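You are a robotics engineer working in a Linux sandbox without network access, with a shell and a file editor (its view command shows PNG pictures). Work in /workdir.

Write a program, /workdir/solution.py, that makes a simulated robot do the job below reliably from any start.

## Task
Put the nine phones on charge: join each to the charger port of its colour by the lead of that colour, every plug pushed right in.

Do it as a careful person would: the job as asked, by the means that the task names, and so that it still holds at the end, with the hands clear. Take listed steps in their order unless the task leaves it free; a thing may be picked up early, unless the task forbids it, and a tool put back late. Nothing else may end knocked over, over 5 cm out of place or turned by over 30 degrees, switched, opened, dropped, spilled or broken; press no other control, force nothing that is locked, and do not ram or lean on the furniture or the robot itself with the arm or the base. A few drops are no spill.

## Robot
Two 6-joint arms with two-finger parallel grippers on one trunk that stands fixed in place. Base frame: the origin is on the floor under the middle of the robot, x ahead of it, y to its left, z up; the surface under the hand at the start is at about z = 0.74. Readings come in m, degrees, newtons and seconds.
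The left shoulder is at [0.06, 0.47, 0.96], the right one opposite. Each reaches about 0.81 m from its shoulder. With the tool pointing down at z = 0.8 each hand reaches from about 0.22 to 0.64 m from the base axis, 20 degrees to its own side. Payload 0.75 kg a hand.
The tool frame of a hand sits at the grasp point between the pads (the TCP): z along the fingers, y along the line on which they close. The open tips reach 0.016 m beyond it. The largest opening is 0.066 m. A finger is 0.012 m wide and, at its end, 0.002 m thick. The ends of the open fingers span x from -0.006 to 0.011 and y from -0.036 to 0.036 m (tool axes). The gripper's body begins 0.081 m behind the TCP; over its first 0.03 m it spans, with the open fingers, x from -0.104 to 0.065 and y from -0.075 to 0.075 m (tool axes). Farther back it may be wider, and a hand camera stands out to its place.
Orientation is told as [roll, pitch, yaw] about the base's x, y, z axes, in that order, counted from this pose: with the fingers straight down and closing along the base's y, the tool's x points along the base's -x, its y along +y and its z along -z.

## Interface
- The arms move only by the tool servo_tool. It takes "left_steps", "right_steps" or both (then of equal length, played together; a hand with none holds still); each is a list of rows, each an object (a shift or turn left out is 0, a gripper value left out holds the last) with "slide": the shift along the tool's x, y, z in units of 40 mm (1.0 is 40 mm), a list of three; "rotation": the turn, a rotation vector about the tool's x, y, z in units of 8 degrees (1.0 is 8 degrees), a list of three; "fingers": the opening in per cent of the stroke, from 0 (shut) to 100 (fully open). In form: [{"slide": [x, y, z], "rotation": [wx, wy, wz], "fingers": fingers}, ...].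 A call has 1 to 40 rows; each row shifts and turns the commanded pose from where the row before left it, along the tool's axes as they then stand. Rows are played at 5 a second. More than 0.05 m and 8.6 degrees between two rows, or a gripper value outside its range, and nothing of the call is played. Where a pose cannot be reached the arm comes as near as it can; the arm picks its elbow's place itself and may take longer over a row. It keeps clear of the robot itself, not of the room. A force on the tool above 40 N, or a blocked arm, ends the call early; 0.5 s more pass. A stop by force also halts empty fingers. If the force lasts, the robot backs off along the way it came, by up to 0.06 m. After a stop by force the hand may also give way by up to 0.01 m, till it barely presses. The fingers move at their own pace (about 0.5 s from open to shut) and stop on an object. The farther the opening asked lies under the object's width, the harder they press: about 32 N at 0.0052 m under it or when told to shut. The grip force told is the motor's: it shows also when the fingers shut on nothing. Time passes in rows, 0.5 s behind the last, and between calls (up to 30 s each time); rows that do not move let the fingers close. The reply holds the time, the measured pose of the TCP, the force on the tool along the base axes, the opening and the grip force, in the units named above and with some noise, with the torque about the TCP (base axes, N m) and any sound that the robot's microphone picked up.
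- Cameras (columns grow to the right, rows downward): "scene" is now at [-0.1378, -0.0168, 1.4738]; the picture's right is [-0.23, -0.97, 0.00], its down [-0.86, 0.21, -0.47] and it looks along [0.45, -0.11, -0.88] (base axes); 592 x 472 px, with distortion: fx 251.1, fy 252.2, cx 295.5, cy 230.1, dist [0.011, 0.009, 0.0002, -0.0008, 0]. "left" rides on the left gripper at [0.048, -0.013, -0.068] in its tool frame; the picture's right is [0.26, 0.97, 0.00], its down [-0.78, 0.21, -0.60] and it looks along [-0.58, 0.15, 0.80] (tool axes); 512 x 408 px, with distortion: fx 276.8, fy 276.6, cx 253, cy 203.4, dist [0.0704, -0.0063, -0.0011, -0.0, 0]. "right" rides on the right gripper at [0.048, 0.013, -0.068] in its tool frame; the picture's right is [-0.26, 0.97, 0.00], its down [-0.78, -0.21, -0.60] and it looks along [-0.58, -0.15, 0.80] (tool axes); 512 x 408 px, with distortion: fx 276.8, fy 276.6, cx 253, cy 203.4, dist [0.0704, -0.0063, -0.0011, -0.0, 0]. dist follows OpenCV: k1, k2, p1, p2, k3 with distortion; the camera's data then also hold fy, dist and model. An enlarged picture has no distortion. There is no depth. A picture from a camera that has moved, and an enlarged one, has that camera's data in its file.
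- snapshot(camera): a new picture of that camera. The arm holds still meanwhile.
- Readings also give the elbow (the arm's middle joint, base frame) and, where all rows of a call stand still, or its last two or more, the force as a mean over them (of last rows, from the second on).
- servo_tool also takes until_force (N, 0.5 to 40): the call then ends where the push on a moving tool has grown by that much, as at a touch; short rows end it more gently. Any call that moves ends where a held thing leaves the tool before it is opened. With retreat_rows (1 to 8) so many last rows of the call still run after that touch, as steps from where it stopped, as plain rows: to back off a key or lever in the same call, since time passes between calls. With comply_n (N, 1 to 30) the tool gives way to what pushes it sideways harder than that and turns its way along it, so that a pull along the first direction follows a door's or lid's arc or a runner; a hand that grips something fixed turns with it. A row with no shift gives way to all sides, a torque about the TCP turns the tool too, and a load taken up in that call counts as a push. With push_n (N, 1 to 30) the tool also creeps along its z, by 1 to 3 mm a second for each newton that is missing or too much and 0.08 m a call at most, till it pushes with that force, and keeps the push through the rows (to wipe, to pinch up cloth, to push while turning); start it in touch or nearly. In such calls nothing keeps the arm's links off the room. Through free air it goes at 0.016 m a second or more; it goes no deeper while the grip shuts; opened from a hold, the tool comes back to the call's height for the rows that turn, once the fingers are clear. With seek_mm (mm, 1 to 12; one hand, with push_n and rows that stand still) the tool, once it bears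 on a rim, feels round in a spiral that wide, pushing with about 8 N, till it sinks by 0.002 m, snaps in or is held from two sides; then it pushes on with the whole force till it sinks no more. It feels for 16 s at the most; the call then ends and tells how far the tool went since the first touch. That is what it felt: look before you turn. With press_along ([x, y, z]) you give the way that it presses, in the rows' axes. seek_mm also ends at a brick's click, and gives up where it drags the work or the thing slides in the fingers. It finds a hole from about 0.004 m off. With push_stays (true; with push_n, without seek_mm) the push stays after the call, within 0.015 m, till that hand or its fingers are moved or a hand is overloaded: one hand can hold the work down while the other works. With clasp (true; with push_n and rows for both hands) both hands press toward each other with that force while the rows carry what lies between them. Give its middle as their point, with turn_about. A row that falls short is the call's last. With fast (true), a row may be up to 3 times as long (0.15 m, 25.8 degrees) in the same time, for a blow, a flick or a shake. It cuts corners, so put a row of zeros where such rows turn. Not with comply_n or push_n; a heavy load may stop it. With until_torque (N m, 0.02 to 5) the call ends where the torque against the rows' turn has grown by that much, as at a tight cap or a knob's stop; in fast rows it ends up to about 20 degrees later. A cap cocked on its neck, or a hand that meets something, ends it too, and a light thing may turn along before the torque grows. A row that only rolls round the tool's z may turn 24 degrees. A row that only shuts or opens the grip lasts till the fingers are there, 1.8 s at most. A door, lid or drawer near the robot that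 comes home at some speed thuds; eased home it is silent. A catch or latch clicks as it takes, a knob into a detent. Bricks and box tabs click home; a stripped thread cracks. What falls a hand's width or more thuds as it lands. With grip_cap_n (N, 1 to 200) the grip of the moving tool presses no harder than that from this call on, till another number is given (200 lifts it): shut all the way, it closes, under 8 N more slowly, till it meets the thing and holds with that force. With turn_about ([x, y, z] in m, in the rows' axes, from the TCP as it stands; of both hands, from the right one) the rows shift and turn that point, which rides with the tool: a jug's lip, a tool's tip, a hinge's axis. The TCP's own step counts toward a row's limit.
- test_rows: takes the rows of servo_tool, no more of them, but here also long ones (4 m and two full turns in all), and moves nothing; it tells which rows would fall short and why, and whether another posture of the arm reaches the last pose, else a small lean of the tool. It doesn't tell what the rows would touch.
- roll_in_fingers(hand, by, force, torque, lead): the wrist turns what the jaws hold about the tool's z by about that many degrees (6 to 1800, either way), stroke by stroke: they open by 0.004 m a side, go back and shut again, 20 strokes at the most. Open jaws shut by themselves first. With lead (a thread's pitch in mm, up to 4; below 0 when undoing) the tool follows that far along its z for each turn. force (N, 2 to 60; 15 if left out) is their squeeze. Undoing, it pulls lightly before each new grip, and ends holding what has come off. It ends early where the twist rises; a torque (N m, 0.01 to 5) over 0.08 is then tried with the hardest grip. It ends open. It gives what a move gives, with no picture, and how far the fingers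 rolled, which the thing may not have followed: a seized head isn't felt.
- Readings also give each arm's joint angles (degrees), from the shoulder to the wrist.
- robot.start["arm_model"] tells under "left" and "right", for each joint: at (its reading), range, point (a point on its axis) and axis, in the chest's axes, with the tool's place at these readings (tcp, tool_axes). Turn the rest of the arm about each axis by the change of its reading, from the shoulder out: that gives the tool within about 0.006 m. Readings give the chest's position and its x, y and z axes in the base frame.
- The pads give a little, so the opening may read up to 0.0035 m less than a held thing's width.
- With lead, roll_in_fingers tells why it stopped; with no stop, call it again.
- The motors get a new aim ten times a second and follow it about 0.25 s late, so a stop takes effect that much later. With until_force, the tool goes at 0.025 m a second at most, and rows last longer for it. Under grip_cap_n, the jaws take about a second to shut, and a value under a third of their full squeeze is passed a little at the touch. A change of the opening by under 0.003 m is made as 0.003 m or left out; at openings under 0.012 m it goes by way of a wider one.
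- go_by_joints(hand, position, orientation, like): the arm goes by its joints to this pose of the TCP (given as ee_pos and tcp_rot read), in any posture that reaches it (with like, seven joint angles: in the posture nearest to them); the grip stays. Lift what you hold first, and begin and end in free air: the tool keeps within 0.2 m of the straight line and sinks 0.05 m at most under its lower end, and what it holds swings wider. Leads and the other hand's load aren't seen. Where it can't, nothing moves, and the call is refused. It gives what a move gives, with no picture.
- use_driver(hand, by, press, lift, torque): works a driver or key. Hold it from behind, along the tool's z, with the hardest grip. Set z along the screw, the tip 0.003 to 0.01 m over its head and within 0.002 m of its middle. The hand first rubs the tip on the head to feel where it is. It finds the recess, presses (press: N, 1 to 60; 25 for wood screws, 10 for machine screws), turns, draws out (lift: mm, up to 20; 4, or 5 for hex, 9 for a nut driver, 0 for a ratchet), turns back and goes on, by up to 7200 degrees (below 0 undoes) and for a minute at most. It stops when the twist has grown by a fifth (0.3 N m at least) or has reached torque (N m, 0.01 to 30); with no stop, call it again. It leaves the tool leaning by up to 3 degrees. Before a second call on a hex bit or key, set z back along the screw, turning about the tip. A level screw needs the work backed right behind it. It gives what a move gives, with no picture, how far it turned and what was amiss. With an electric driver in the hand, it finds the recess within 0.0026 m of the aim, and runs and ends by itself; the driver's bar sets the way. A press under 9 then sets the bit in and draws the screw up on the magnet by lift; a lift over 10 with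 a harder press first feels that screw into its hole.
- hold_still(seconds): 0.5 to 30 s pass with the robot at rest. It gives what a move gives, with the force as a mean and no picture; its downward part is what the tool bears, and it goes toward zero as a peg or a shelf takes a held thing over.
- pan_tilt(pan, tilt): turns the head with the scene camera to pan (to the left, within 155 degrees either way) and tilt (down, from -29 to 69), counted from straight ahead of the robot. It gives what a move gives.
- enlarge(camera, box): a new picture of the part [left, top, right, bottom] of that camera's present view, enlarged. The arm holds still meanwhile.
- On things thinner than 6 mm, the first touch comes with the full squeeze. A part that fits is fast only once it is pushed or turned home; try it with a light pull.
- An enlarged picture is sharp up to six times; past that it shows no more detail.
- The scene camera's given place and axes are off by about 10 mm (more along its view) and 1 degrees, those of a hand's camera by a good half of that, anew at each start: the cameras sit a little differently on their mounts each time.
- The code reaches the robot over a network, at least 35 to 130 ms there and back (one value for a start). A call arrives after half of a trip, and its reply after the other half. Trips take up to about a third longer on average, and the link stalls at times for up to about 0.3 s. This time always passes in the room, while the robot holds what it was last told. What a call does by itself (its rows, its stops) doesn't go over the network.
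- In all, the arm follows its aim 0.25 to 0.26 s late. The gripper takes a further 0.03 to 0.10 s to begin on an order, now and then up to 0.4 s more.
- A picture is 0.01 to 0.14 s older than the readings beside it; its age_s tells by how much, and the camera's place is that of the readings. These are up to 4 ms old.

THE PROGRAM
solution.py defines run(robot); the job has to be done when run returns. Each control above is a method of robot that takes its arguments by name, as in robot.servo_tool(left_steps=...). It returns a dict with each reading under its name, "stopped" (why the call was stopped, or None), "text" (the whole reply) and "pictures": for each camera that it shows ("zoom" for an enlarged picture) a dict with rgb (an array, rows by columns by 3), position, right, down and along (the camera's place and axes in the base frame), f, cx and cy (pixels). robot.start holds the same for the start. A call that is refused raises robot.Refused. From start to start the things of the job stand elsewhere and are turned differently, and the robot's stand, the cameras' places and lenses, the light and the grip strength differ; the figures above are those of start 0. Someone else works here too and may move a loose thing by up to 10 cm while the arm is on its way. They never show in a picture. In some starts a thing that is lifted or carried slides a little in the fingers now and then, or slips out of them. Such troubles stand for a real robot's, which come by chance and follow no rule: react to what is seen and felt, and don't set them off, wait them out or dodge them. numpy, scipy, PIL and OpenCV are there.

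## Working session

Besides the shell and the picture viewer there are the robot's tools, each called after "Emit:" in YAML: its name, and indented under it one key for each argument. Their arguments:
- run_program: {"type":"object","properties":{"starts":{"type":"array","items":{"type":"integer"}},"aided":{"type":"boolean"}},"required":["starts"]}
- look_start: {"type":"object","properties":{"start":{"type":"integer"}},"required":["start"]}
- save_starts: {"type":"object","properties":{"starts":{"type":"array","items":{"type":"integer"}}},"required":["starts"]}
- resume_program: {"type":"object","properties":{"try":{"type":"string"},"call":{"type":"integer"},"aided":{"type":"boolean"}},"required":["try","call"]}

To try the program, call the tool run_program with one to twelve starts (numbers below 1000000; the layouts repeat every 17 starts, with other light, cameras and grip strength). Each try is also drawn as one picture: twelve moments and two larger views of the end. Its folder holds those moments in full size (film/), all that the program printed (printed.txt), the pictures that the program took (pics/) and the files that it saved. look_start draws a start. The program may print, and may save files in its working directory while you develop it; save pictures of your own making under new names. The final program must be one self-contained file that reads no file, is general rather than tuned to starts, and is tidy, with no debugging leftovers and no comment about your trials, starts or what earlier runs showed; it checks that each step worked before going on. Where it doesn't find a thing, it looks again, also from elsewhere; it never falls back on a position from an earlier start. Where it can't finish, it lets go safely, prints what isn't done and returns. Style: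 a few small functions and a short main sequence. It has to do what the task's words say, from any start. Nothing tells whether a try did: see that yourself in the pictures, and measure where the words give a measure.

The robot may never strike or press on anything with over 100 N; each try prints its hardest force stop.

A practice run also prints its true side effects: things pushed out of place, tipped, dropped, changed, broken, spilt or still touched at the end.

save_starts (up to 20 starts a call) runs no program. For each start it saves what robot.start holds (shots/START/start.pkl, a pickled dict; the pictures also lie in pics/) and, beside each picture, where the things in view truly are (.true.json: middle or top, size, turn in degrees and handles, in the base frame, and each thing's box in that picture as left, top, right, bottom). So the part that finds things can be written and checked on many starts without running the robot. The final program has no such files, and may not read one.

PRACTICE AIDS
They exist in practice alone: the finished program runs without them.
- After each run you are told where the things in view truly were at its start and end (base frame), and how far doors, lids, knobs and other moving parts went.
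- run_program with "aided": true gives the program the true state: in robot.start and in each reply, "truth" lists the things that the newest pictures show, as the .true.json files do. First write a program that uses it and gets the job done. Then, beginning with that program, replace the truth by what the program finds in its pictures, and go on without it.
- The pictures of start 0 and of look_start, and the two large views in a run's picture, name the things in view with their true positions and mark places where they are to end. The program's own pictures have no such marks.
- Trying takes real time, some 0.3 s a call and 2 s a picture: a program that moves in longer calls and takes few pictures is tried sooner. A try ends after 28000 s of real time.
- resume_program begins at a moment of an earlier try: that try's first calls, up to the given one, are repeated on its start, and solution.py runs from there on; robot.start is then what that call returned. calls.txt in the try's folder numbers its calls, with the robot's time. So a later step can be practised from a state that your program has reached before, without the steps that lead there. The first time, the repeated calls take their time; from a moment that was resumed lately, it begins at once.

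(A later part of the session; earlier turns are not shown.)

```bash
cd /workdir && cat src/f_work.py
```

```text
# ---------------------------------------------------------------- handling plugs

CARRY, TRANSIT = TABLE + 0.3, TABLE + 0.18   # heights of the tool with a hanging lead, and without
LANE = 0.07                                  # how far before the charger a hanging lead clears the joined ones
LEANS = (-20, -10, 0, 10, 20, 25, 30, 35, 40, 45, 50)
FORCES = (5, 9, 13, 17, 21, 25, 29)
# Where to aim the nose, in mm to the left of and above the port's middle: a row of touches for each look at the port.
AIMS = [[(0, 0), (0, 0), (0, 0), (0, -1)], [(0, 0), (1.3, 0), (-1.3, 0), (0, 1.2)], [(0, 0), (0, -1.8), (1.3, 1), (-1.3, 1)]]
SUNK = 1.5 * MM   # how far behind its rim, as the camera measures it, a port meets the plug
Seat = namedtuple("Seat", "hand lean pose")   # which hand pushed a plug in, with which lean, and where the plug then was


def grip_pose(kind, lean):
    """The tool in the frame of a plug that lies flat: fingertips all but on the table, just behind the nose."""
    tool = hand_pose((0, 0, 0), lean)
    tips = apply(tool, FINGER[1:3])
    return shifted(tool, (-4.5 * MM - tips[:, 0].max(), 0, 0.3 * MM - kind.height / 2 - tips[:, 2].min()))


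def common(a, b):
    """The choices that two tables of costs share, with their costs added."""
    return {choice: a[choice] + b[choice] for choice in a if choice in b}


def cheapest(costs):
    if not costs:
        raise Trouble("no grip fits")
    return min(costs, key=costs.get)


class Hand(SeeingArm):
    """Takes up plugs, lays them down and pushes them in. Places are given in the station's frame."""

    def __init__(self, robot, side):
        super().__init__(robot, side)
        self.held = self.kind = self.lean = None   # the plug in the tool's frame, its kind, and the grip on it
        self.home = None                           # where it may be laid down
        self.obstacles = STATION
        self.rest = hand_pose((0.36, 0.46 * self.sign, 1.06), 15)

    def table_grips(self, kind, place):
        """How awkward each possible grip is on a plug that lies here."""
        costs = {}
        for lean in LEANS:
            tool = place @ grip_pose(kind, lean)
            room = min(clearance(apply(tool, GRIPPER), self.obstacles), clearance(apply(self.station @ tool, GRIPPER), FOOT))
            if room > 2 * MM:
                costs[self, lean] = abs(lean - 28) / 20 + max(0, 1 - room / 0.012) + self.strain(self.station @ tool)
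        return {grip: cost for grip, cost in costs.items() if cost < np.inf}

    def port_grips(self, colour, kind):
        """How awkward each possible grip is at a port. A lead is laid badly if the hand has to turn right for it."""
        port, costs = self.station @ port_place(colour, kind), {}
        for lean in LEANS[3:]:
            grip = grip_pose(kind, lean)
            cost = abs(lean - 30) / 10 + self.strain(*[port @ frame(x * X) @ grip for x in (0.004, -0.035)])
            if cost < np.inf:
                turn = heading_of(self.eased(shifted(port @ grip, (0, -0.07, 0.21))) @ inv(grip)) if kind is LARGE else 0
                costs[self, lean] = cost + max(0, -turn) / rad(6)
        return costs

    def travel(self, goal, opening=STROKE):
        """With empty fingers: over everything on the table to the goal."""
        here, over = self.pose, []
        if norm((goal - here)[:2, 3]) > 0.09:
            over = [self.at_height(pose, TRANSIT) for pose in (here, goal) if pose[2, 3] < TRANSIT - 0.02]
        self.move(*over, goal, step=0.048, opening=opening)

    def park(self):
        if norm((self.rest - self.pose)[:3, 3]) > 0.04:
            self.travel(self.rest, None)

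    def hover(self, kind, plug, lean):
        """Go to where the camera has a good view of a plug."""
        self.travel(self.eased(shifted(level(plug) @ frame(-0.03 * X) @ grip_pose(kind, lean), 0.07 * Z)))

    def blobs(self, colour, middle, reach):
        """What looks like a plug of that colour on the table around this point."""
        view = TopView([self.look(box_around(middle, [reach, reach, 0]))], middle[:2] - reach, middle[:2] + reach, middle[2])
        return find_plugs(view, colour, ~view.shadow(station_bodies(self.station)))

    def measure(self, colour, kind, plug, spread):
        """Fit a plug that lies at about this pose, or somewhat nearer or farther; returns the pose and its share."""
        picture, best = self.look(apply(plug, kind.box * 1.2)), (plug, 0)
        for far in (0, -0.05, 0.05):
            begin = shifted(plug, far * (plug[:3, 3] - picture.eye))
            best = max(best, fit_plug(picture, colour, kind, begin, begin, spread), key=lambda fit: fit[1])
            if best[1] > 0.8:
                break
        say('   fit', round(best[1], 2), difference(plug, best[0]) * U) #DBG
        return best

    def spot(self, colour, kind, guess):
        """The pose of a plug that lies near the guess."""
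        for reach in (0.07, 0.14):
            blobs = self.blobs(colour, apply(guess, kind.middle), reach)
            for blob in sorted(blobs, key=lambda blob: blob[LARGE][0] + blob[SMALL][0] - 3 * blob[kind][0]):
                score, pose = blob[kind]
                if score > 0.45:
                    plug, share = self.measure(colour, kind, pose, spread_of(10, (5, 5, 10)))
                    say('   spot', round(score, 2), (plug - guess)[:3, 3] * 1e3) #DBG
                    if share > 0.55:
                        return plug
        raise Trouble("%s is not where it was" % plug_name(colour, kind))

    def pick(self, colour, kind, place, lean, wanted):
        """Take up a plug that lies near this place, with this lean or else with another of the wanted grips."""
        plug = self.station @ place
        for _ in range(2):
            guess = level(plug)
            self.hover(kind, guess, lean)
            plug = self.spot(colour, kind, guess)
            grips = common(self.table_grips(kind, inv(self.station) @ plug), wanted)
            _, lean = cheapest({grip: cost + 2 * (grip[1] != lean) for grip, cost in grips.items()})
            if norm((plug - guess)[:3, 3]) < 0.04:
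                break
        say('  pick', self.side, lean, (inv(self.station) @ plug)[:3, 3] * 1e3, np.degrees(turn_of(inv(self.station) @ plug))) #DBG
        self.home = lying(kind, *(inv(self.station) @ plug)[:2, 3])
        self.grasp(colour, kind, plug, lean)

    def grasp(self, colour, kind, plug, lean):
        grip = grip_pose(kind, lean)
        self.move(self.eased(shifted(plug @ grip, 0.04 * Z)), shifted(plug @ grip, 0.012 * Z), step=0.02, opening=kind.width + 0.012)
        plug, share = self.measure(colour, kind, plug, spread_of(3, 2))
        if share < 0.4:
            raise Trouble("%s has moved" % plug_name(colour, kind))
        self.nudge(shifted(plug @ grip, 5 * MM * Z))
        for _ in range(3):
            if norm((plug @ grip - self.pose)[:3, 3]) > 1.5 * MM:
                self.nudge(plug @ grip, free=False)
        say('   at grip', difference(plug @ grip, self.pose) * U, self.reply[self.side + '_contact_force']) #DBG
        if norm((plug @ grip - self.pose)[:3, 3]) > 4.5 * MM:
            raise Trouble("something is in the way beside %s" % plug_name(colour, kind))
        if (self.pose - plug @ grip)[2, 3] > 1.5 * MM:
            self.relax()
        self.kind, self.lean = kind, lean
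        self.held = inv(grip) @ frame(difference(inv(grip), inv(self.pose) @ plug)[:3] * [1, 0, 1])
        self.fingers(0)
        self.check_grip(colour)

    def holds(self):
        return self.kind is not None and abs(self.width + 1.2 * MM - self.kind.width) < 1.5 * MM

    def check_grip(self, colour):
        if not self.holds():
            say('   width', self.width) #DBG
            raise Trouble("%s is not in the fingers" % plug_name(colour, self.kind))

    def carry(self, place, margin=0.03):
        """Lift the whole lead, take it round the front of the station and let it fold behind its plug, just over the place.

        The hanging plug first comes to rest, and is set down a margin to its own side, so that the lead does not cross."""
        goal = self.station @ place @ inv(self.held)
        top = shifted(goal, (0.04, -margin if self.kind is LARGE else margin, 0.19))
        lane = [shifted(end, min(0, self.station[0, 3] - LANE - end[0, 3]) * X) for end in (self.pose, top)]
        self.move(self.at_height(self.pose, TABLE + 0.12), *[self.at_height(pose, CARRY) for pose in (self.pose, *lane, top)])
        self.home = place
        self.read(self.robot.hold_still(seconds=1.5))
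        self.move(*[self.eased(between(top, goal, share)) for share in (0, 0.35, 0.7)], step=0.025)

    def set_down(self, place):
        goal = self.station @ place @ inv(self.held)
        self.move(shifted(goal, 8 * MM * Z), step=0.02)
        self.nudge(shifted(goal, MM * Z), free=False)
        self.let_go()

    def let_go(self):
        self.fingers(min(self.width + 0.011, STROKE))
        self.held = self.kind = None
        self.move(self.eased(shifted(self.pose, (-0.005, 0, 0.04))), step=0.02)

    def withdraw(self):
        """Lay down what is still held, and clear the table."""
        if self.holds():
            goal = self.station @ self.home @ inv(self.held)
            try:
                self.move(self.eased(shifted(self.pose, 0.002 * Z - 0.015 * (self.pose @ self.held)[:3, 0])), step=0.01)
                if norm((goal - self.pose)[:2, 3]) > 0.18:
                    self.carry(self.home)
                else:
                    self.move(self.at_height(goal, max(self.pose[2, 3], goal[2, 3] + 0.015)), step=0.02)
                self.set_down(self.home)
            except Trouble:
                self.let_go()
        elif self.kind is not None:
            self.let_go()
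        self.park()

    def nose_at(self, port):
        """Where the tip of the held plug is, in the port's frame."""
        return apply(inv(port) @ self.pose @ self.held, self.kind.nose * X)

    def pose_for(self, port, tip):
        """The tool's pose that puts the tip of the held plug here, in mm in the port's frame."""
        return port @ frame(np.array(tip) * MM - self.kind.nose * X) @ inv(self.held)

    def aside(self, colour):
        """From how many mm to the right the held plug can come to its port, pushing the cables of joined leads aside."""
        port = self.station @ port_place(colour, self.kind)
        return next((y for y in (40, 22, 10) if self.strain(*[self.pose_for(port, (x, -y, 0)) for x in (-3, -30)]) < np.inf), 0)

    def measure_grip(self, colour):
        """Measure how the plug sits in the fingers."""
        self.check_grip(colour)
        picture = self.look(apply(self.pose @ self.held, self.kind.box))
        expected = self.pose @ self.held
        best = expected, 0
        for x, z, pitch in ((0, 0, 0), (0, -3, 0), (0, 3, 0), (0, 0, 15), (0, 0, -15), (-4, 0, 0), (4, 0, 0), (0, -3, -25), (0, -3, 25)):
            begin = expected @ frame(self.kind.middle + (x * MM, 0, z * MM), rad(pitch) * Y) @ frame(-self.kind.middle)
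            fit = fit_plug(picture, colour, self.kind, begin, begin, spread_of((4, 0.5, 4), (1, 10, 1)), held=True)
            best = max(best, fit, key=lambda fit: fit[1])
            if best[1] > 0.8:
                break
        say('   held', round(best[1], 2), difference(expected, best[0]) * U, self.width) #DBG
        toe, heel = apply(inv(best[0]) @ self.pose, FINGER[1:3])
        if best[1] < 0.45 or toe[0] > -MM or heel[2] > MM:
            raise Trouble("%s sits badly in the fingers" % plug_name(colour, self.kind))
        self.held = inv(self.pose) @ best[0]

    def sight_port(self, colour, port, reach):
        """The port, moved to where the camera sees it past the held plug, or None."""
        kind, plug = self.kind, self.pose @ self.held
        picture = self.look(apply(port, box_around(0, [0, 0.01 + reach, 0.006 + reach])))
        covers = picture.fingers + [apply(plug, kind.body), apply(plug, kind.metal)]
        hole = find_port(picture, colour, kind, port, reach, covers)
        if hole is None:
            say('   port not found', round(float(find_port.score), 2)) #DBG
            return None
        seen, share = fit_port(picture, kind, hole, hole, spread_of((2, 2, 2), (1, 0.4, 0.4)), covers)
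        say('   port', round(float(find_port.score), 2), round(share, 2), difference(port, seen) * U, 'nose', self.nose_at(seen) * 1e3) #DBG
        middle, eye = apply(inv(port), [seen[:3, 3], picture.eye])
        depth = np.clip(middle[0] + SUNK, -3 * MM, 4 * MM) * (share > 0.75)
        return port @ frame(middle + (middle - eye) * (depth - middle[0]) / (middle - eye)[0]) if share > 0.55 else None

    def line_up(self, colour):
        """Measure the held plug beside its port, then the port from the front; returns the port's pose."""
        port = self.station @ port_place(colour, self.kind)
        self.move(self.pose_for(port, (-30, -self.aside(colour), 2)), step=0.025)
        self.measure_grip(colour)
        for inward, below in ((5, 3), (8, 8), (2, 10)):
            self.move(self.pose_for(port, (-22, -self.sign * inward, -below)), step=0.02)
            seen = self.sight_port(colour, port, 0.01)
            if seen is not None:
                self.nudge(self.pose_for(seen, (-12, -self.sign * 2, -1)))
                nearer = self.sight_port(colour, seen, 0.002)
                return seen if nearer is None else nearer
        raise Trouble("the port for %s is not in view" % plug_name(colour, self.kind))

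    def sweep_in(self, colour, port):
        """Bring the nose to its port along the face, so that no cable stays between the two."""
        aside = min(self.aside(colour), 20)
        for tip in ((-9, -aside, 0), (-3, -aside, 0), (-3, -2, 0)):
            self.nudge(self.pose_for(port, tip), free=False)

    def touch(self, port, aim):
        """Feed the plug's tip to the port's mouth."""
        for gap in (3, 0.5, -1.5, -1.5, -1.5):
            self.nudge(self.pose_for(port, (-gap, *aim)), free=gap == 0.5)
            say('     gap', gap, self.nose_at(port) * 1e3) #DBG
            if gap < 0 and norm(self.nose_at(port)[1:] / MM - aim) < 0.7:
                return

    def press(self, port, aim):
        """Push harder step by step, as long as the plug goes in; tells whether it snapped home."""
        snaps, pops, tips = self.snaps, self.pops, [self.nose_at(port) / MM]
        for force in FORCES:
            self.push(self.pose_for(port, (min(tips[-1][0] + 2, 11), *aim)), port[:3, 0], force)
            tips.append(self.nose_at(port) / MM)
            say('   press', force, tips[-1], self.reply[self.side + '_contact_force'], self.snaps - snaps) #DBG
            stuck = tips[-1][0] - tips[1][0] < (force - 9.5) / 7 and force > 10
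            if self.snaps > snaps or stuck or norm(tips[-1][1:] - aim) > 3.5:
                break
        self.relax()
        return self.snaps - snaps > self.pops - pops

    def insert(self, colour):
        """Push the held plug right into its port, and let go; returns its seat."""
        for aims in AIMS:
            port = self.line_up(colour)
            self.station[:3, 3] += (port - self.station @ port_place(colour, self.kind))[:3, 3] * 0.7
            self.sweep_in(colour, port)
            for aim in aims:
                self.touch(port, aim)
                if self.press(port, aim):
                    say('   IN', self.nose_at(port) * 1e3) #DBG
                    seat = Seat(self, self.lean, self.pose @ self.held)
                    self.let_go()
                    return seat
                say('MISSED', aim) #DBG
                self.nudge(self.pose_for(port, (-5, *aim)), free=False)
                self.check_grip(colour)
            self.move(self.pose_for(port, (-18, 0, 0)), step=0.01)
        raise Trouble("%s does not go in" % plug_name(colour, self.kind))

    def pull_out(self, seat):
        """Draw the held plug straight out of its port."""
        for force in FORCES:
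            self.push(shifted(self.pose, -2 * MM * seat[:3, 0]), -seat[:3, 0], force)
            say('   pull', force, self.nose_at(seat) * 1e3, self.pops) #DBG
            if self.nose_at(seat)[0] < -2 * MM:
                break
        self.relax()
        if self.nose_at(seat)[0] > 0:
            self.let_go()
            raise Trouble("a plug does not come out")
        self.move(self.pose_for(seat, (-20, 0, 0)), step=0.01)

    def find_seated(self, colour, kind, seat):
        """The pose of a plug that was pushed in here, or None if the port shows empty."""
        plug, share = self.measure(colour, kind, seat, spread_of((5, 1.5, 1), 3))
        if share > 0.55:
            return plug
        picture = self.look(apply(seat, box_around(0, 0.016)))
        return seat if find_port(picture, colour, kind, seat, 0.003, picture.fingers, 0.7) is None else None
```

```bash
cd /workdir && cat src/h_job.py
```

```text
# ---------------------------------------------------------------- the job

# The work goes from left to right, each lead's large plug first: its small one then lies flat, on the free side.
FRONT = 0.27   # half the width of the strip before the charger, which the joined leads need
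# Where a lead's large plug may be laid down: before the charger, or on either side of the station.
SPOTS = [(x * MM, y * MM) for x in range(-90, 241, 30) for y in range(-495, 541, 15) if x < -40 or not -285 < y < 330]


def before_port(colour, kind, aside=0.03):
    """Where a plug waits on the table for its port."""
    return lying(kind, -0.04, port_place(colour, kind)[1, 3] - aside - SPAN * (kind is SMALL))


class Job:
    def __init__(self, robot):
        self.left, self.right = self.hands = [Hand(robot, side) for side in ("left", "right")]
        self.seats, self.known, self.snags, self.pops, self.patience = {}, {}, Counter(), 0, 40
        self.scene = Scene(robot)

    def find_station(self):
        for hand in self.hands:
            hand.park()
            hand.anchor(hand.goal)
        self.scene.find_station()

    def calibrate(self, hand):
        self.clear_hands()
        hand.find_fingers(self.scene.station)
        hand.calibrate(self.scene.station)

    def clear_hands(self, working=None):
        for hand in self.hands:
            if hand is not working:
                hand.park()

    def survey(self):
        self.clear_hands()
        self.scene.survey(self.seats)

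    def loose(self, colour):
        return [kind for kind in (LARGE, SMALL) if (colour, kind) not in self.seats]

    def note_seat(self, colour, kind, seat):
        """Note that a plug is in, or with None that it is not."""
        self.seats = {plug: seat for plug, seat in {**self.seats, (colour, kind): seat}.items() if seat}
        boxes = [port_place(*plug)[:3, 3] + np.array([[-32, -8, -21], [0, 8, 4]]) * MM for plug in self.seats]
        self.left.obstacles = self.right.obstacles = np.array([*STATION, *boxes])

    def search(self, colour):
        """Look for a lead's plugs with the hands' cameras, over the whole table."""
        for hand in self.hands:
            self.clear_hands(hand)
            for x, y in ((-0.08, 0.08), (-0.08, 0.3), (0.12, 0.34), (0.28, 0.34)):
                middle = apply(hand.station, (x, y * hand.sign, 0.004 - PORT_HEIGHT))
                pose = hand.eased(hand_pose(middle + (-0.08, 0, 0.2), 10))
                if hand.strain(pose) < np.inf:
                    hand.travel(pose)
                    plugs = best_plugs(hand.blobs(colour, middle, 0.15), self.loose(colour))
                    if plugs:
                        return {kind: inv(hand.station) @ pose for kind, pose in plugs.items()}
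        raise Trouble("the %s lead is not in view" % NAMES[colour])

    def locate(self, colour):
        """Where the loose plugs of a lead lie."""
        self.survey()
        plugs = self.scene.plugs(colour, self.loose(colour)) or self.search(colour)
        say('locate', NAMES[colour], {k.name: (p[:2, 3] * 1e3, round(np.degrees(heading_of(p)))) for k, p in plugs.items()}) #DBG
        return plugs

    def table_grips(self, kind, place):
        return {**self.left.table_grips(kind, place), **self.right.table_grips(kind, place)}

    def port_grips(self, colour, kind):
        return {**self.left.port_grips(colour, kind), **self.right.port_grips(colour, kind)}

    def spot_grips(self, x, y):
        key = round(x / MM), round(y / MM)
            self.known[key] = {grip: cost for grip, cost in self.table_grips(LARGE, lying(LARGE, x, y)).items()
                               if grip[0].strain(grip[0].station @ lying(LARGE, x, y) @ grip_pose(LARGE, grip[1])) < 1}

    def handles(self, colour, kind, place):
        """What each grip on a plug costs; it counts against the grip if cables lie close or it has failed before."""
        extra = self.scene.hemmed(colour, kind, place) + 2 * self.snags[colour, kind]
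        return {grip: cost + extra + self.snags[colour, kind, grip] for grip, cost in self.table_grips(kind, place).items()}

    def pick(self, colour, kind, place, wanted):
        hand, lean = grip = cheapest(common(self.handles(colour, kind, place), wanted))
        self.clear_hands(hand)
        self.snags.update([(colour, kind), (colour, kind, grip)])
        hand.pick(colour, kind, place, lean, wanted)
        self.snags[colour, kind] = 0
        self.snags[colour, kind, grip] -= 1
        return hand

    def takers(self, colour):
        """The hands that can bring a lead to its port; the right one can always pass it on."""
        costs = self.port_grips(colour, LARGE)
        return {hand for (hand, _), cost in costs.items() if cost < max(2, min(costs.values()) + 0.1)} | {self.right}

    def way_on(self, x, y, wanted, takers, parking):
        """What it costs to go on from a lead whose large plug lies here."""
        grips = self.spot_grips(x, y)
        if not any(hand in takers for hand, _ in grips):
            return 30
        return min(common(grips, wanted).values(), default=4 if parking else 12) + 12 * (parking and abs(y - 0.01) < FRONT + 0.02)

    def plan_relay(self, colour, plugs, parking):
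        """The plug by which to take a lead, and where to lay it."""
        handles = {kind: self.handles(colour, kind, place) for kind, place in plugs.items()}
        wanted = self.port_grips(colour, LARGE)
        takers = self.takers(colour) if parking else {hand for hand, _ in wanted}
        taken = min([port_place(*plug)[1, 3] - 0.07 for plug in self.seats], default=1)
        best = np.inf, None
        for least, x, y in sorted((self.scene.crowding(colour, x, y) + abs(x + 0.06) * 2 + abs(y) * 2, x, y) for x, y in SPOTS):
            if least > best[0]:
                break
            for kind, grips in handles.items() if not taken < y < FRONT + 0.03 else ():
                ways = common(grips, self.spot_grips(x, y - SPAN * (kind is SMALL)))
                if ways:
                    cost = least + min(ways.values()) + 3 * (kind is SMALL) + self.way_on(x, y, wanted, takers, parking)
                    best = min(best, (cost, kind, x, y - SPAN * (kind is SMALL)), key=lambda option: option[0])
        if best[1] is None:
            raise Trouble("no hand can take the %s lead" % NAMES[colour])
        say('relay', NAMES[colour], parking, round(best[0], 1), best[1].name, np.round(best[2:], 3)) #DBG
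        return best[1:]

    def relay(self, colour, plugs, parking):
        """Lay a lead somewhere better."""
        kind, x, y = self.plan_relay(colour, plugs, parking)
        hand = self.pick(colour, kind, plugs[kind], self.spot_grips(x, y))
        hand.carry(lying(kind, x, y))
        hand.check_grip(colour)
        hand.set_down(lying(kind, x, y))

    def in_reach(self, colour, plugs):
        takers = self.takers(colour)
        return any(hand in takers for kind, plug in plugs.items() for hand, _ in self.table_grips(kind, plug))

    def park_lead(self, colour):
        """Lay a lead out of the way, where it needs no handing over from left to right any more."""
        for _ in range(4):
            plugs = self.locate(colour)
            if self.in_reach(colour, plugs) and colour not in self.scene.lying_in((-0.26, 0.025 - FRONT), (0, FRONT - 0.05)):
                return
            self.relay(colour, plugs, True)

    def clear(self, low, high, but=None):
        """Park the loose leads that reach into this strip before the charger."""
        self.survey()
        for colour in self.scene.lying_in((-0.2, low), (0, high)):
            if colour != but and len(self.loose(colour)) == 2:
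                self.park_lead(colour)

    def sort_leads(self):
        """While the middle is free, pass to the right hand the leads whose ports only it can reach."""
        middle = -self.right.station[1, 3]
        self.survey()
        for colour in range(9):
            if not self.in_reach(colour, self.scene.plugs(colour, self.loose(colour))):
                self.clear(middle - 0.11, middle + 0.05, colour)
                self.park_lead(colour)

    def lay_before_port(self, hand, colour):
        """Let the held lead down before its ports, till its small plug is seen to lie on the free side."""
        place = before_port(colour, LARGE, hand.aside(colour) * MM)
        for margin in (0.03, 0.05, 0.08):
            hand.carry(place, margin)
            hand.check_grip(colour)
            self.scene.survey(self.seats, [place[1, 3]])
            if self.scene.shows_right_of(colour, place[1, 3] - 0.04):
                return hand
            say('CROSSED') #DBG
        self.snags.update([(colour, "crossed")] + 4 * [(colour, LARGE, (hand, hand.lean))])
        if self.snags[colour, "crossed"] < 3:
            raise Trouble("the %s lead lies crossed" % NAMES[colour])
        return hand

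    def fetch_lead(self, colour):
        """Take a loose lead by its large plug and bring it before its ports."""
        y, wanted = port_place(colour, LARGE)[1, 3], self.port_grips(colour, LARGE)
        self.clear(y - 0.145, y + 0.02, colour)
        for bearable in (6, 7, 10, 20):
            plugs = self.locate(colour)
            if LARGE in plugs and min(common(self.handles(colour, LARGE, plugs[LARGE]), wanted).values(), default=np.inf) < bearable:
                return self.lay_before_port(self.pick(colour, LARGE, plugs[LARGE], wanted), colour)
            self.relay(colour, plugs, False)
        raise Trouble("the %s lead cannot be brought to its port" % NAMES[colour])

    def fetch_end(self, colour, kind):
        """Take the loose plug of a lead whose other end is in, and raise it to its port's height."""
        home, wanted = before_port(colour, kind), self.port_grips(colour, kind)
        self.snags[colour, "end"] += 1
        place = self.locate(colour)[kind]
        if not common(self.table_grips(kind, place), wanted):
            hand = self.pick(colour, kind, place, self.table_grips(kind, home))
            hand.move(hand.eased(shifted(hand.pose, 0.03 * Z)), shifted(hand.station @ home @ inv(hand.held), 0.03 * Z), step=0.02)
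            hand.set_down(home)
            place = home
        hand = self.pick(colour, kind, place, wanted)
        hand.home, self.snags[colour, "end"] = home, 0
        hand.move(hand.eased(shifted(hand.pose, (-0.005, 0, port_place(colour, kind)[2, 3] + PORT_HEIGHT))), step=0.02)
        return hand

    def unplug(self, colour, kind, plug):
        """Take a plug out of its port again."""
        hand, lean, seat = self.seats[colour, kind]
        self.clear_hands(hand)
        hand.hover(kind, plug, lean)
        hand.home = before_port(colour, kind)
        hand.grasp(colour, kind, plug, lean)
        hand.pull_out(seat)
        self.note_seat(colour, kind, None)
        return hand

    def verify(self, colour, kind):
        """Look whether a plug is in its seat; one that is half out is pushed in anew."""
        hand, _, seat = self.seats[colour, kind]
        plug = hand.find_seated(colour, kind, seat)
        if plug is None:
            say('GONE', plug_name(colour, kind)) #DBG
            self.note_seat(colour, kind, None)
        elif difference(seat, plug)[0] < -3.5 * MM:
            say('AJAR', plug_name(colour, kind)) #DBG
            self.note_seat(colour, kind, self.unplug(colour, kind, plug).insert(colour))

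    def verify_all(self):
        """If a plug was heard to come out, look at all that were in."""
        pops = self.left.pops + self.right.pops
        for (colour, kind), (hand, lean, seat) in self.seats.items() if pops > self.pops else ():
            self.clear_hands(hand)
            hand.hover(kind, seat, lean)
            self.verify(colour, kind)
        self.pops = pops

    def push_in(self, hand, colour):
        kind = hand.kind
        self.note_seat(colour, kind, hand.insert(colour))
        self.verify(colour, kind)

    def lay_anew(self, colour):
        """Take out the large plug of a lead whose small one cannot be taken up, and begin with that lead again."""
        seat, self.snags[colour, "end"] = self.seats[colour, LARGE].pose, 0
        hand = self.unplug(colour, LARGE, seat)
        hand.move(hand.eased(hand.pose_for(seat, (-25, -70, 0))), step=0.02)
        self.push_in(self.lay_before_port(hand, colour), colour)

    def join(self, colour):
        say('=== JOIN', NAMES[colour], self.left.reply['time'], self.right.reply['time']) #DBG
        if self.loose(colour) == [SMALL] and self.snags[colour, "end"] >= 3:
            self.lay_anew(colour)
        for kind in self.loose(colour):
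            self.push_in(self.fetch_lead(colour) if len(self.loose(colour)) == 2 else self.fetch_end(colour, kind), colour)

    def attempt(self, step, *arguments):
        """Do a step; after trouble, clear the hands away and begin it again. Tells whether it was done."""
        for _ in range(min(5, self.patience)):
            try:
                step(*arguments)
                return True
            except Trouble as trouble:
                say('TROUBLE', trouble) #DBG
                self.patience -= 1
                self.withdraw()
        return False

    def withdraw(self):
        for hand in self.hands * 2:
            with suppress(Trouble):
                hand.withdraw()


def run(robot):
    job = Job(robot)
    if job.attempt(job.find_station) and all(job.attempt(job.calibrate, hand) for hand in job.hands):
        job.attempt(job.sort_leads)
        for colour in list(range(9)) * 3:
            if job.loose(colour):
                job.attempt(job.join, colour)
                job.attempt(job.verify_all)
    job.withdraw()
    for colour in range(9):
        for kind in job.loose(colour):
            print("Not done: %s is not in its port." % plug_name(colour, kind))
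```

```bash
cd /workdir && cat src/a_geom.py src/b_arm.py src/c_model.py
```

```text
"""Join nine phones to a charger, each by the lead of its colour."""
from collections import Counter, namedtuple
from contextlib import suppress
from functools import partial

import cv2
import numpy as np
from scipy.optimize import least_squares
from scipy.spatial.transform import Rotation

MM = 0.001
X, Y, Z = np.eye(3)
inv, norm, rad = np.linalg.inv, np.linalg.norm, np.radians


class Trouble(Exception):
    """A step did not work out."""


# ---------------------------------------------------------------- geometry

def frame(position=(0, 0, 0), turn=(0, 0, 0)):
    """A 4x4 pose from a position and a rotation vector."""
    pose = np.eye(4)
    pose[:3, :3] = cv2.Rodrigues(np.array(turn, float))[0]
    pose[:3, 3] = position
    return pose


def turn_of(pose):
    return cv2.Rodrigues(np.ascontiguousarray(pose[:3, :3]))[0][:, 0]


def frame_from_axes(position, axes):
    u, _, vt = np.linalg.svd(np.transpose(axes))
    pose = frame(position)
    pose[:3, :3] = u @ vt
    return pose


def apply(pose, points):
    return np.asarray(points) @ pose[:3, :3].T + pose[:3, 3]


def shifted(pose, shift):
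    return frame(shift) @ pose


def between(a, b, share):
    pose = a @ frame(turn=share * turn_of(inv(a) @ b))
    pose[:3, 3] = a[:3, 3] + share * (b - a)[:3, 3]
    return pose


def heading_of(pose):
    return np.arctan2(pose[1, 0], pose[0, 0])


FINGERS_DOWN = np.diag([-1.0, 1.0, -1.0, 1.0])


def hand_pose(position, lean, heading=0.0):
    """The tool with its fingers leaning forward by `lean` degrees from straight down."""
    return frame(position, heading * Z) @ frame(turn=-rad(lean) * Y) @ FINGERS_DOWN


def difference(a, b):
    """Shift and turn from pose a to pose b, along the axes of a."""
    step = inv(a) @ b
    return np.r_[step[:3, 3], turn_of(step)]


def level(pose):
    return frame(pose[:3, 3], heading_of(pose) * Z)


def grid(xs, ys, z):
    return np.stack(np.broadcast_arrays(xs[:, None], ys[None, :], z), -1)


def box_around(point, half):
    return point + np.array([[x, y, z] for x in (-1, 1) for y in (-1, 1) for z in (-1, 1)]) * half


# ---------------------------------------------------------------- arms

STROKE = 0.066
JOINTS = [0, 1, 3, 4, 5, 6]
STIFFNESS = np.array([100.0, 200.0, 215.0, 67.0, 123.0, 60.0])   # N m per radian
STICKY = np.array([1, 1, 1, 0, 0, 0])                            # joints whose friction is worth leading
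SCATTER = rad([0.06, 0.12, 0.17, 0.3, 0.3, 0.3])                 # how well a joint repeats


class Chain:
    """Kinematics of one arm. The true joint angles are the motors' plus `offsets`."""

    def __init__(self, start, side):
        model = start["arm_model"][side]
        chest = frame_from_axes(start["chest position"], start["chest axes"])
        self.zero, self.offsets = rad(model["at"])[JOINTS], np.zeros(6)
        self.low, self.high = rad(model["range"])[JOINTS].T
        self.low[2:5], self.high[3] = rad([22, -135, 9]), rad(135)   # keep off the stretched elbow and wrist
        self.points = apply(chest, model["point"])[JOINTS]
        axes = np.array(model["axis"])[JOINTS] @ chest[:3, :3].T
        self.axes = axes / norm(axes, axis=1)[:, None]
        self.tool = chest @ frame_from_axes(model["tcp"], model["tool_axes"])

    def forward(self, q):
        """The tool's pose and the Jacobian."""
        pose, axes, points = np.eye(4), [], []
        for axis, point, angle in zip(self.axes, self.points, q + self.offsets - self.zero):
            axes.append(pose[:3, :3] @ axis)
            points.append(apply(pose, point))
            joint = frame(turn=axis * angle)
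            joint[:3, 3] = point - joint[:3, :3] @ point
            pose = pose @ joint
        pose = pose @ self.tool
        return pose, np.r_[np.cross(axes, pose[:3, 3] - points).T, np.transpose(axes)]

    def inverse(self, goal, q):
        """The joint angles near q that reach the goal, or None."""
        for _ in range(25):
            pose, jacobian = self.forward(q)
            error = np.r_[(goal - pose)[:3, 3], turn_of(goal @ inv(pose))]
            step = np.linalg.solve(jacobian.T @ jacobian + 1e-6 * np.eye(6), jacobian.T @ error)
            q = q + step * min(1, 0.5 / (np.abs(step).max() + 1e-12))
            if np.abs(error).max() < 1e-4:
                return q
        return None

    def solve(self, goal):
        """The joint angles for the goal with the elbow up and the wrist bent down, or None."""
        outward = apply(goal, -0.2 * Z) - self.points[1]
        if norm(outward) > 0.63:
            return None
        bearing = np.arctan2(outward[1], outward[0])
        roll = (np.pi - np.arctan2(-goal[0, 1], goal[1, 1]) + bearing) % (2 * np.pi) - np.pi
        q = self.inverse(goal, np.r_[bearing, rad([25, 100, 0, 50]), roll])
        if q is not None and q[4] < 0:
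            q = q + [0, 0, 0, np.pi, -2 * q[4], np.pi]
        return None if q is None else (q + np.pi) % (2 * np.pi) - np.pi

    def margin(self, q):
        """Degrees to the nearest limit of a joint."""
        return -90.0 if q is None else np.degrees(np.minimum(q - self.low, self.high - q).min())


class Arm:
    """One arm, with the command that it trails and the play that its joints have."""

    def __init__(self, robot, side):
        self.robot, self.side, self.sign = robot, side, 1 if side == "left" else -1
        self.motors, self.chain = Chain(robot.start, side), Chain(robot.start, side)
        self.friction = rad([[0, 0.27], [-1.0, 0.72], [-0.45, 0.42], [0, 0], [0, 0], [0, 0]])
        self.doubt = np.array([np.diag(rad([0.3, 0.12]) ** 2)] * 6)
        self.snaps = self.pops = 0   # how often a plug was heard to latch, and to come out again
        self.read(robot.start)
        self.aim = self.goal = self.q

    @property
    def pose(self):
        return self.chain.forward(self.q)[0]

    def read(self, reply):
        self.reply = reply #DBG
        turn = Rotation.from_euler("xyz", reply[self.side + "_tcp_rot"], degrees=True).as_rotvec()
        self.q = rad(reply[self.side + "_joint angles"])[JOINTS]
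        self.refine(frame(reply[self.side + "_ee_pos"], turn) @ FINGERS_DOWN)
        self.width = reply[self.side + "_width"]
        self.snaps += (reply.get("heard") or "").count("snap")
        self.pops += (reply.get("heard") or "").count("pop")

    def refine(self, reading):
        """Take the joint angles from a reading of the tool's pose, which is the finer of the two."""
        finer = self.motors.inverse(reading, self.q)
        if finer is not None and np.abs(finer - self.q).max() < rad(3):
            self.q = finer

    def anchor(self, q):
        """Give the arm an absolute command, as the robot may have dropped the last one."""
        command, self.goal = q + self.lead(0), q
        pose = self.motors.forward(command)[0]
        angles = Rotation.from_matrix((pose @ FINGERS_DOWN)[:3, :3]).as_euler("xyz", degrees=True)
        try:
            self.read(self.robot.go_by_joints(hand=self.side, position=pose[:3, 3].tolist(), orientation=angles.tolist(),
                                              like=np.insert(np.degrees(command), 2, 0).tolist()))
            self.aim = command
        except self.robot.Refused:
            say('ANCHOR REFUSED') #DBG
            self.glide(command, 3)

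    def relax(self):
        """Bring the command back to where the arm is."""
        self.anchor(self.q)

    def give_up(self, reason):
        self.aim = self.q
        self.relax()
        raise Trouble("the %s arm %s" % (self.side, reason))

    def rows(self, path):
        """The rows that take the command through these joint angles."""
        rows, last = [], self.motors.forward(self.aim)[0]
        for q in path:
            pose = self.motors.forward(q)[0]
            step = difference(last, pose)
            for parts in range(int(max(norm(step[:3]) / 0.049, norm(step[3:]) / rad(8.4))) + 1, 0, -1):
                stop = between(last, pose, 1 / parts)
                step, last = difference(last, stop), stop
                rows.append({"slide": (step[:3] / 0.04).tolist(), "rotation": (step[3:] / rad(8)).tolist()})
        return rows

    def play(self, path, opening=None):
        """Send the arm through these joint angles, one per row."""
        rows = self.rows(path)
        self.aim = path[-1]
        if opening is not None:
            rows[0]["fingers"] = min(100, opening / STROKE * 100)
        for first in range(0, len(rows), 40):
            before = self.q #DBG
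            reply = self.robot.servo_tool(**{self.side + "_steps": rows[first:first + 40]})
            self.read(reply)
            note('play', side=self.side, path=np.array(path), q0=before, q=self.q, t=reply['time']) #DBG
            if reply["stopped"]:
                say('STOPPED', reply["stopped"]) #DBG
                self.give_up("was stopped")

    def reach(self, goal, near=None):
        q = self.chain.solve(goal) if near is None else self.chain.inverse(goal, near)
        if self.chain.margin(q) < 0.3:
            raise Trouble("a pose is out of the %s arm's reach" % self.side)
        return q

    def eased(self, pose):
        """This pose, turned as little as it takes for the joints to reach it with ease."""
        outward = pose[:2, 3] - self.chain.points[0, :2]
        easy = hand_pose(pose[:3, 3], np.interp(norm(outward), (0.25, 0.7), (0, 55)), np.arctan2(outward[1], outward[0]))
        for share in np.linspace(0, 1, 13):
            if self.chain.margin(self.chain.solve(between(pose, easy, share))) > 4:
                break
        return between(pose, easy, share)

    def at_height(self, pose, z):
        return self.eased(shifted(pose, (z - pose[2, 3]) * Z))

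    def strain(self, *poses):
        """0 if the joints reach all these poses with ease, more near their limits, infinite beyond."""
        margin = 90
        for pose in poses:
            margin = min(margin, self.chain.margin(self.chain.solve(pose)))
            if margin < 3:
                return np.inf
        return max(0, 12 - margin) / 5

    def lead(self, way):
        """How far the command has to lie from joints that are to move this way."""
        return self.friction[:, 0] + way * self.friction[:, 1]

    def learn(self, way, travel):
        """A Kalman step on each joint's sag and friction."""
        self.doubt[:, 0, 0] += (0.01 * travel + rad(0.02)) ** 2
        seen = np.c_[np.ones(6), way]
        reach = np.einsum("jab,jb->ja", self.doubt, seen)
        gain = reach / ((seen * reach).sum(1) + SCATTER ** 2)[:, None]
        gain[(way == 0) & (STICKY == 1)] = 0
        self.friction += gain * np.clip(self.aim - self.q - self.lead(way), -rad(1), rad(1))[:, None]
        self.doubt -= gain[:, :, None] * reach[:, None, :]

    def move(self, *goals, step=0.04, opening=None):
        """Go through free air to each goal in turn; the joints take the straight way."""
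        begin, path = self.q, [self.goal]
        for goal in goals:
            q, apart = self.reach(goal), difference(self.chain.forward(path[-1])[0], goal)
            count = int(max(norm(apart[:3]) / step, norm(apart[3:]) / rad(7), np.abs(q - path[-1]).max() / rad(10))) + 1
            path += list(np.linspace(path[-1], q, count + 1)[1:])
        way = np.sign(path[-1] - path[-2]) * (np.abs(path[-1] - path[-2]) > rad(0.3)) * STICKY
        self.goal = path[-1]
        self.play([q + self.lead(0) for q in path[1:-1]] + [self.goal + self.lead(way)], opening)
        if norm(difference(self.pose, goals[-1]) * [1, 1, 1, 0.2, 0.2, 0.2]) > 0.03:
            say('SHORT', np.degrees(self.q - self.goal)) #DBG
            self.give_up("fell short")
        self.learn(way, np.abs(self.q - begin).max())

    def glide(self, command, rows=1):
        rows = max(rows, int(np.abs(command - self.aim).max() / rad(2)) + 1)
        self.play(list(np.linspace(self.aim, command, rows + 1)[1:]))

    def nudge(self, goal, free=True):
        """A short, exact move."""
        self.goal = self.reach(goal, self.q)
        way = np.sign(self.goal - self.q) * (np.abs(self.goal - self.q) > rad(0.015)) * STICKY
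        self.glide(self.goal + self.lead(way))
        if free:
            self.learn(way, 0)

    def bearing(self, q, way, force):
        """The command that presses from these joint angles with that force, while the tool moves this way."""
        jacobian = self.chain.forward(q)[1]
        way = np.clip(np.linalg.solve(jacobian, np.r_[way, 0, 0, 0]) / 0.3, -1, 1) * STICKY
        return q + self.lead(way) + jacobian[:3].T @ force / STIFFNESS

    def push(self, goal, along, force):
        """Bear toward the goal: the command lies as far beyond it as this force bends the joints."""
        self.goal = self.reach(goal, self.q)
        self.glide(self.bearing(self.goal, along, along * force), 2)

    def fingers(self, opening):
        """Set the opening, in metres."""
        self.play([self.aim] * 3, opening)
        if opening == 0 or abs(self.width - opening) > 2 * MM:
            self.read(self.robot.hold_still(seconds=0.5))


# ---------------------------------------------------------------- the things

TABLE = 0.74
NAMES = ["red", "blue", "yellow", "green", "pink", "orange", "teal", "white", "purple"]
WHITE, WOOD = NAMES.index("white"), len(NAMES)
# Colours in units of the grey mat: the nine leads, then the wood.
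TINTS = np.array([[1.66, 0.4, 0.33], [0.55, 0.9, 1.6], [2.04, 1.71, 0.3], [0.67, 1.3, 0.67], [2.1, 1.35, 1.55],
                  [2.0, 1.02, 0.3], [0.37, 1.12, 1.11], [2.2, 2.2, 2.15], [1.08, 0.7, 1.39], [1.35, 1.08, 0.81]])
PITCH = 0.043
SPAN = 0.045   # how far to the right of the large plug the small one comes to lie
PORT_HEIGHT = 0.021
PLATE = 0.013   # how far a charger port's coloured plate reaches below it
SHELVES = np.array([[0.041, 0, 0.034], [0.0815, 0, 0.0715]])   # from a charger port to the phone above it
# Outline of a fingertip in the tool frame, with y counted outward from the opening.
FINGER = np.array([[-17, 3.1, -14], [-6, 0, 16], [3.8, 0, 16.3], [3.8, 1.55, 16.3], [6.5, 9, 1]]) * MM
# The charger and the two shelves in the station's frame, and the robot's foot in the base frame, as boxes.
STATION = np.array([[[0, -222, -21], [33, 222, 18]], [[35, -222, -21], [250, 222, 39]], [[78, -178, 39], [250, 178, 78]]]) * MM
FOOT = np.array([[[-0.3, -1, 0], [0.195, 1, 0.835]]])
# Points on the outside of a half-open gripper with its cameras, in the tool frame.
GRIPPER = np.array([[x, y * side, z] for side in (1, -1) for x, y, z in (
    *np.linspace((-6, 16, 16), (-25, 36, -45), 7), *np.linspace((4, 16, 16), (22, 36, -45), 7),
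    *np.linspace((0, 16, 16), (0, 42, -45), 7), (-18, 75, -75), (18, 75, -75), (-18, 50, -75), (18, 50, -75),
    (-104, 25, -90), (-55, 25, -90), (65, 25, -68))]) * MM


def clearance(points, boxes):
    return norm(np.maximum(np.maximum(boxes[:, None, 0] - points, points - boxes[:, None, 1]), 0), axis=2).min()


def rounded(x, width, height, radius):
    angles = np.linspace(0, np.pi / 2, 4)
    return [[x, sy * (width / 2 - radius * (1 - np.cos(a))), sz * (height / 2 - radius * (1 - np.sin(a)))]
            for sy in (1, -1) for sz in (1, -1) for a in angles]


class Kind:
    """A kind of plug and its port. A plug's frame lies at the foot of its nose, x along the nose."""

    def __init__(self, name, body, nose, port):
        self.name = name
        self.length, self.width, self.height = np.array(body) * MM
        self.nose, nose_width, nose_height = np.array(nose) * MM
        self.port = np.array(port) * MM   # half width and half height inside the rim
        bevel = 0.25 * MM
        self.body = np.vstack([rounded(x, self.width - 2 * inset, self.height - 2 * inset, 1.8 * MM - inset) for x, inset in
                               ((0, bevel), (-bevel, 0), (bevel - self.length, 0), (-self.length, bevel))])
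        self.sleeve = np.array(rounded(-self.length, 5.9 * MM, 5.9 * MM, 2.95 * MM)
                               + rounded(-self.length - 8 * MM, 4.5 * MM, 4.5 * MM, 2.25 * MM))
        self.metal = np.array(rounded(0, nose_width, nose_height, 0) + rounded(self.nose, nose_width, nose_height, 0))
        self.middle = -self.length / 2 * X
        self.box = box_around(self.middle, [self.length / 2 + 0.009, self.width / 2 + 0.003, self.height / 2 + 0.003])


LARGE = Kind("large", (21.9, 16, 8.03), (9, 12, 4.5), (6.6, 2.85))
SMALL = Kind("small", (19.85, 12, 6.55), (6.5, 8.3, 2.5), (4.75, 1.83))
PLUGS = [(colour, kind) for colour in range(9) for kind in (LARGE, SMALL)]


def port_place(colour, kind):
    """A port's frame in the station's, whose origin is the charger's middle port; x leads into the port."""
    return frame((4 - colour) * PITCH * Y + (SHELVES[colour % 2] if kind is SMALL else 0))


def lying(kind, x, y):
    """A plug flat on the table with its nose ahead, in the station's frame."""
    return frame((x, y, kind.height / 2 - PORT_HEIGHT))


def plug_name(colour, kind):
    return "the %s %s plug" % (NAMES[colour], kind.name)
```

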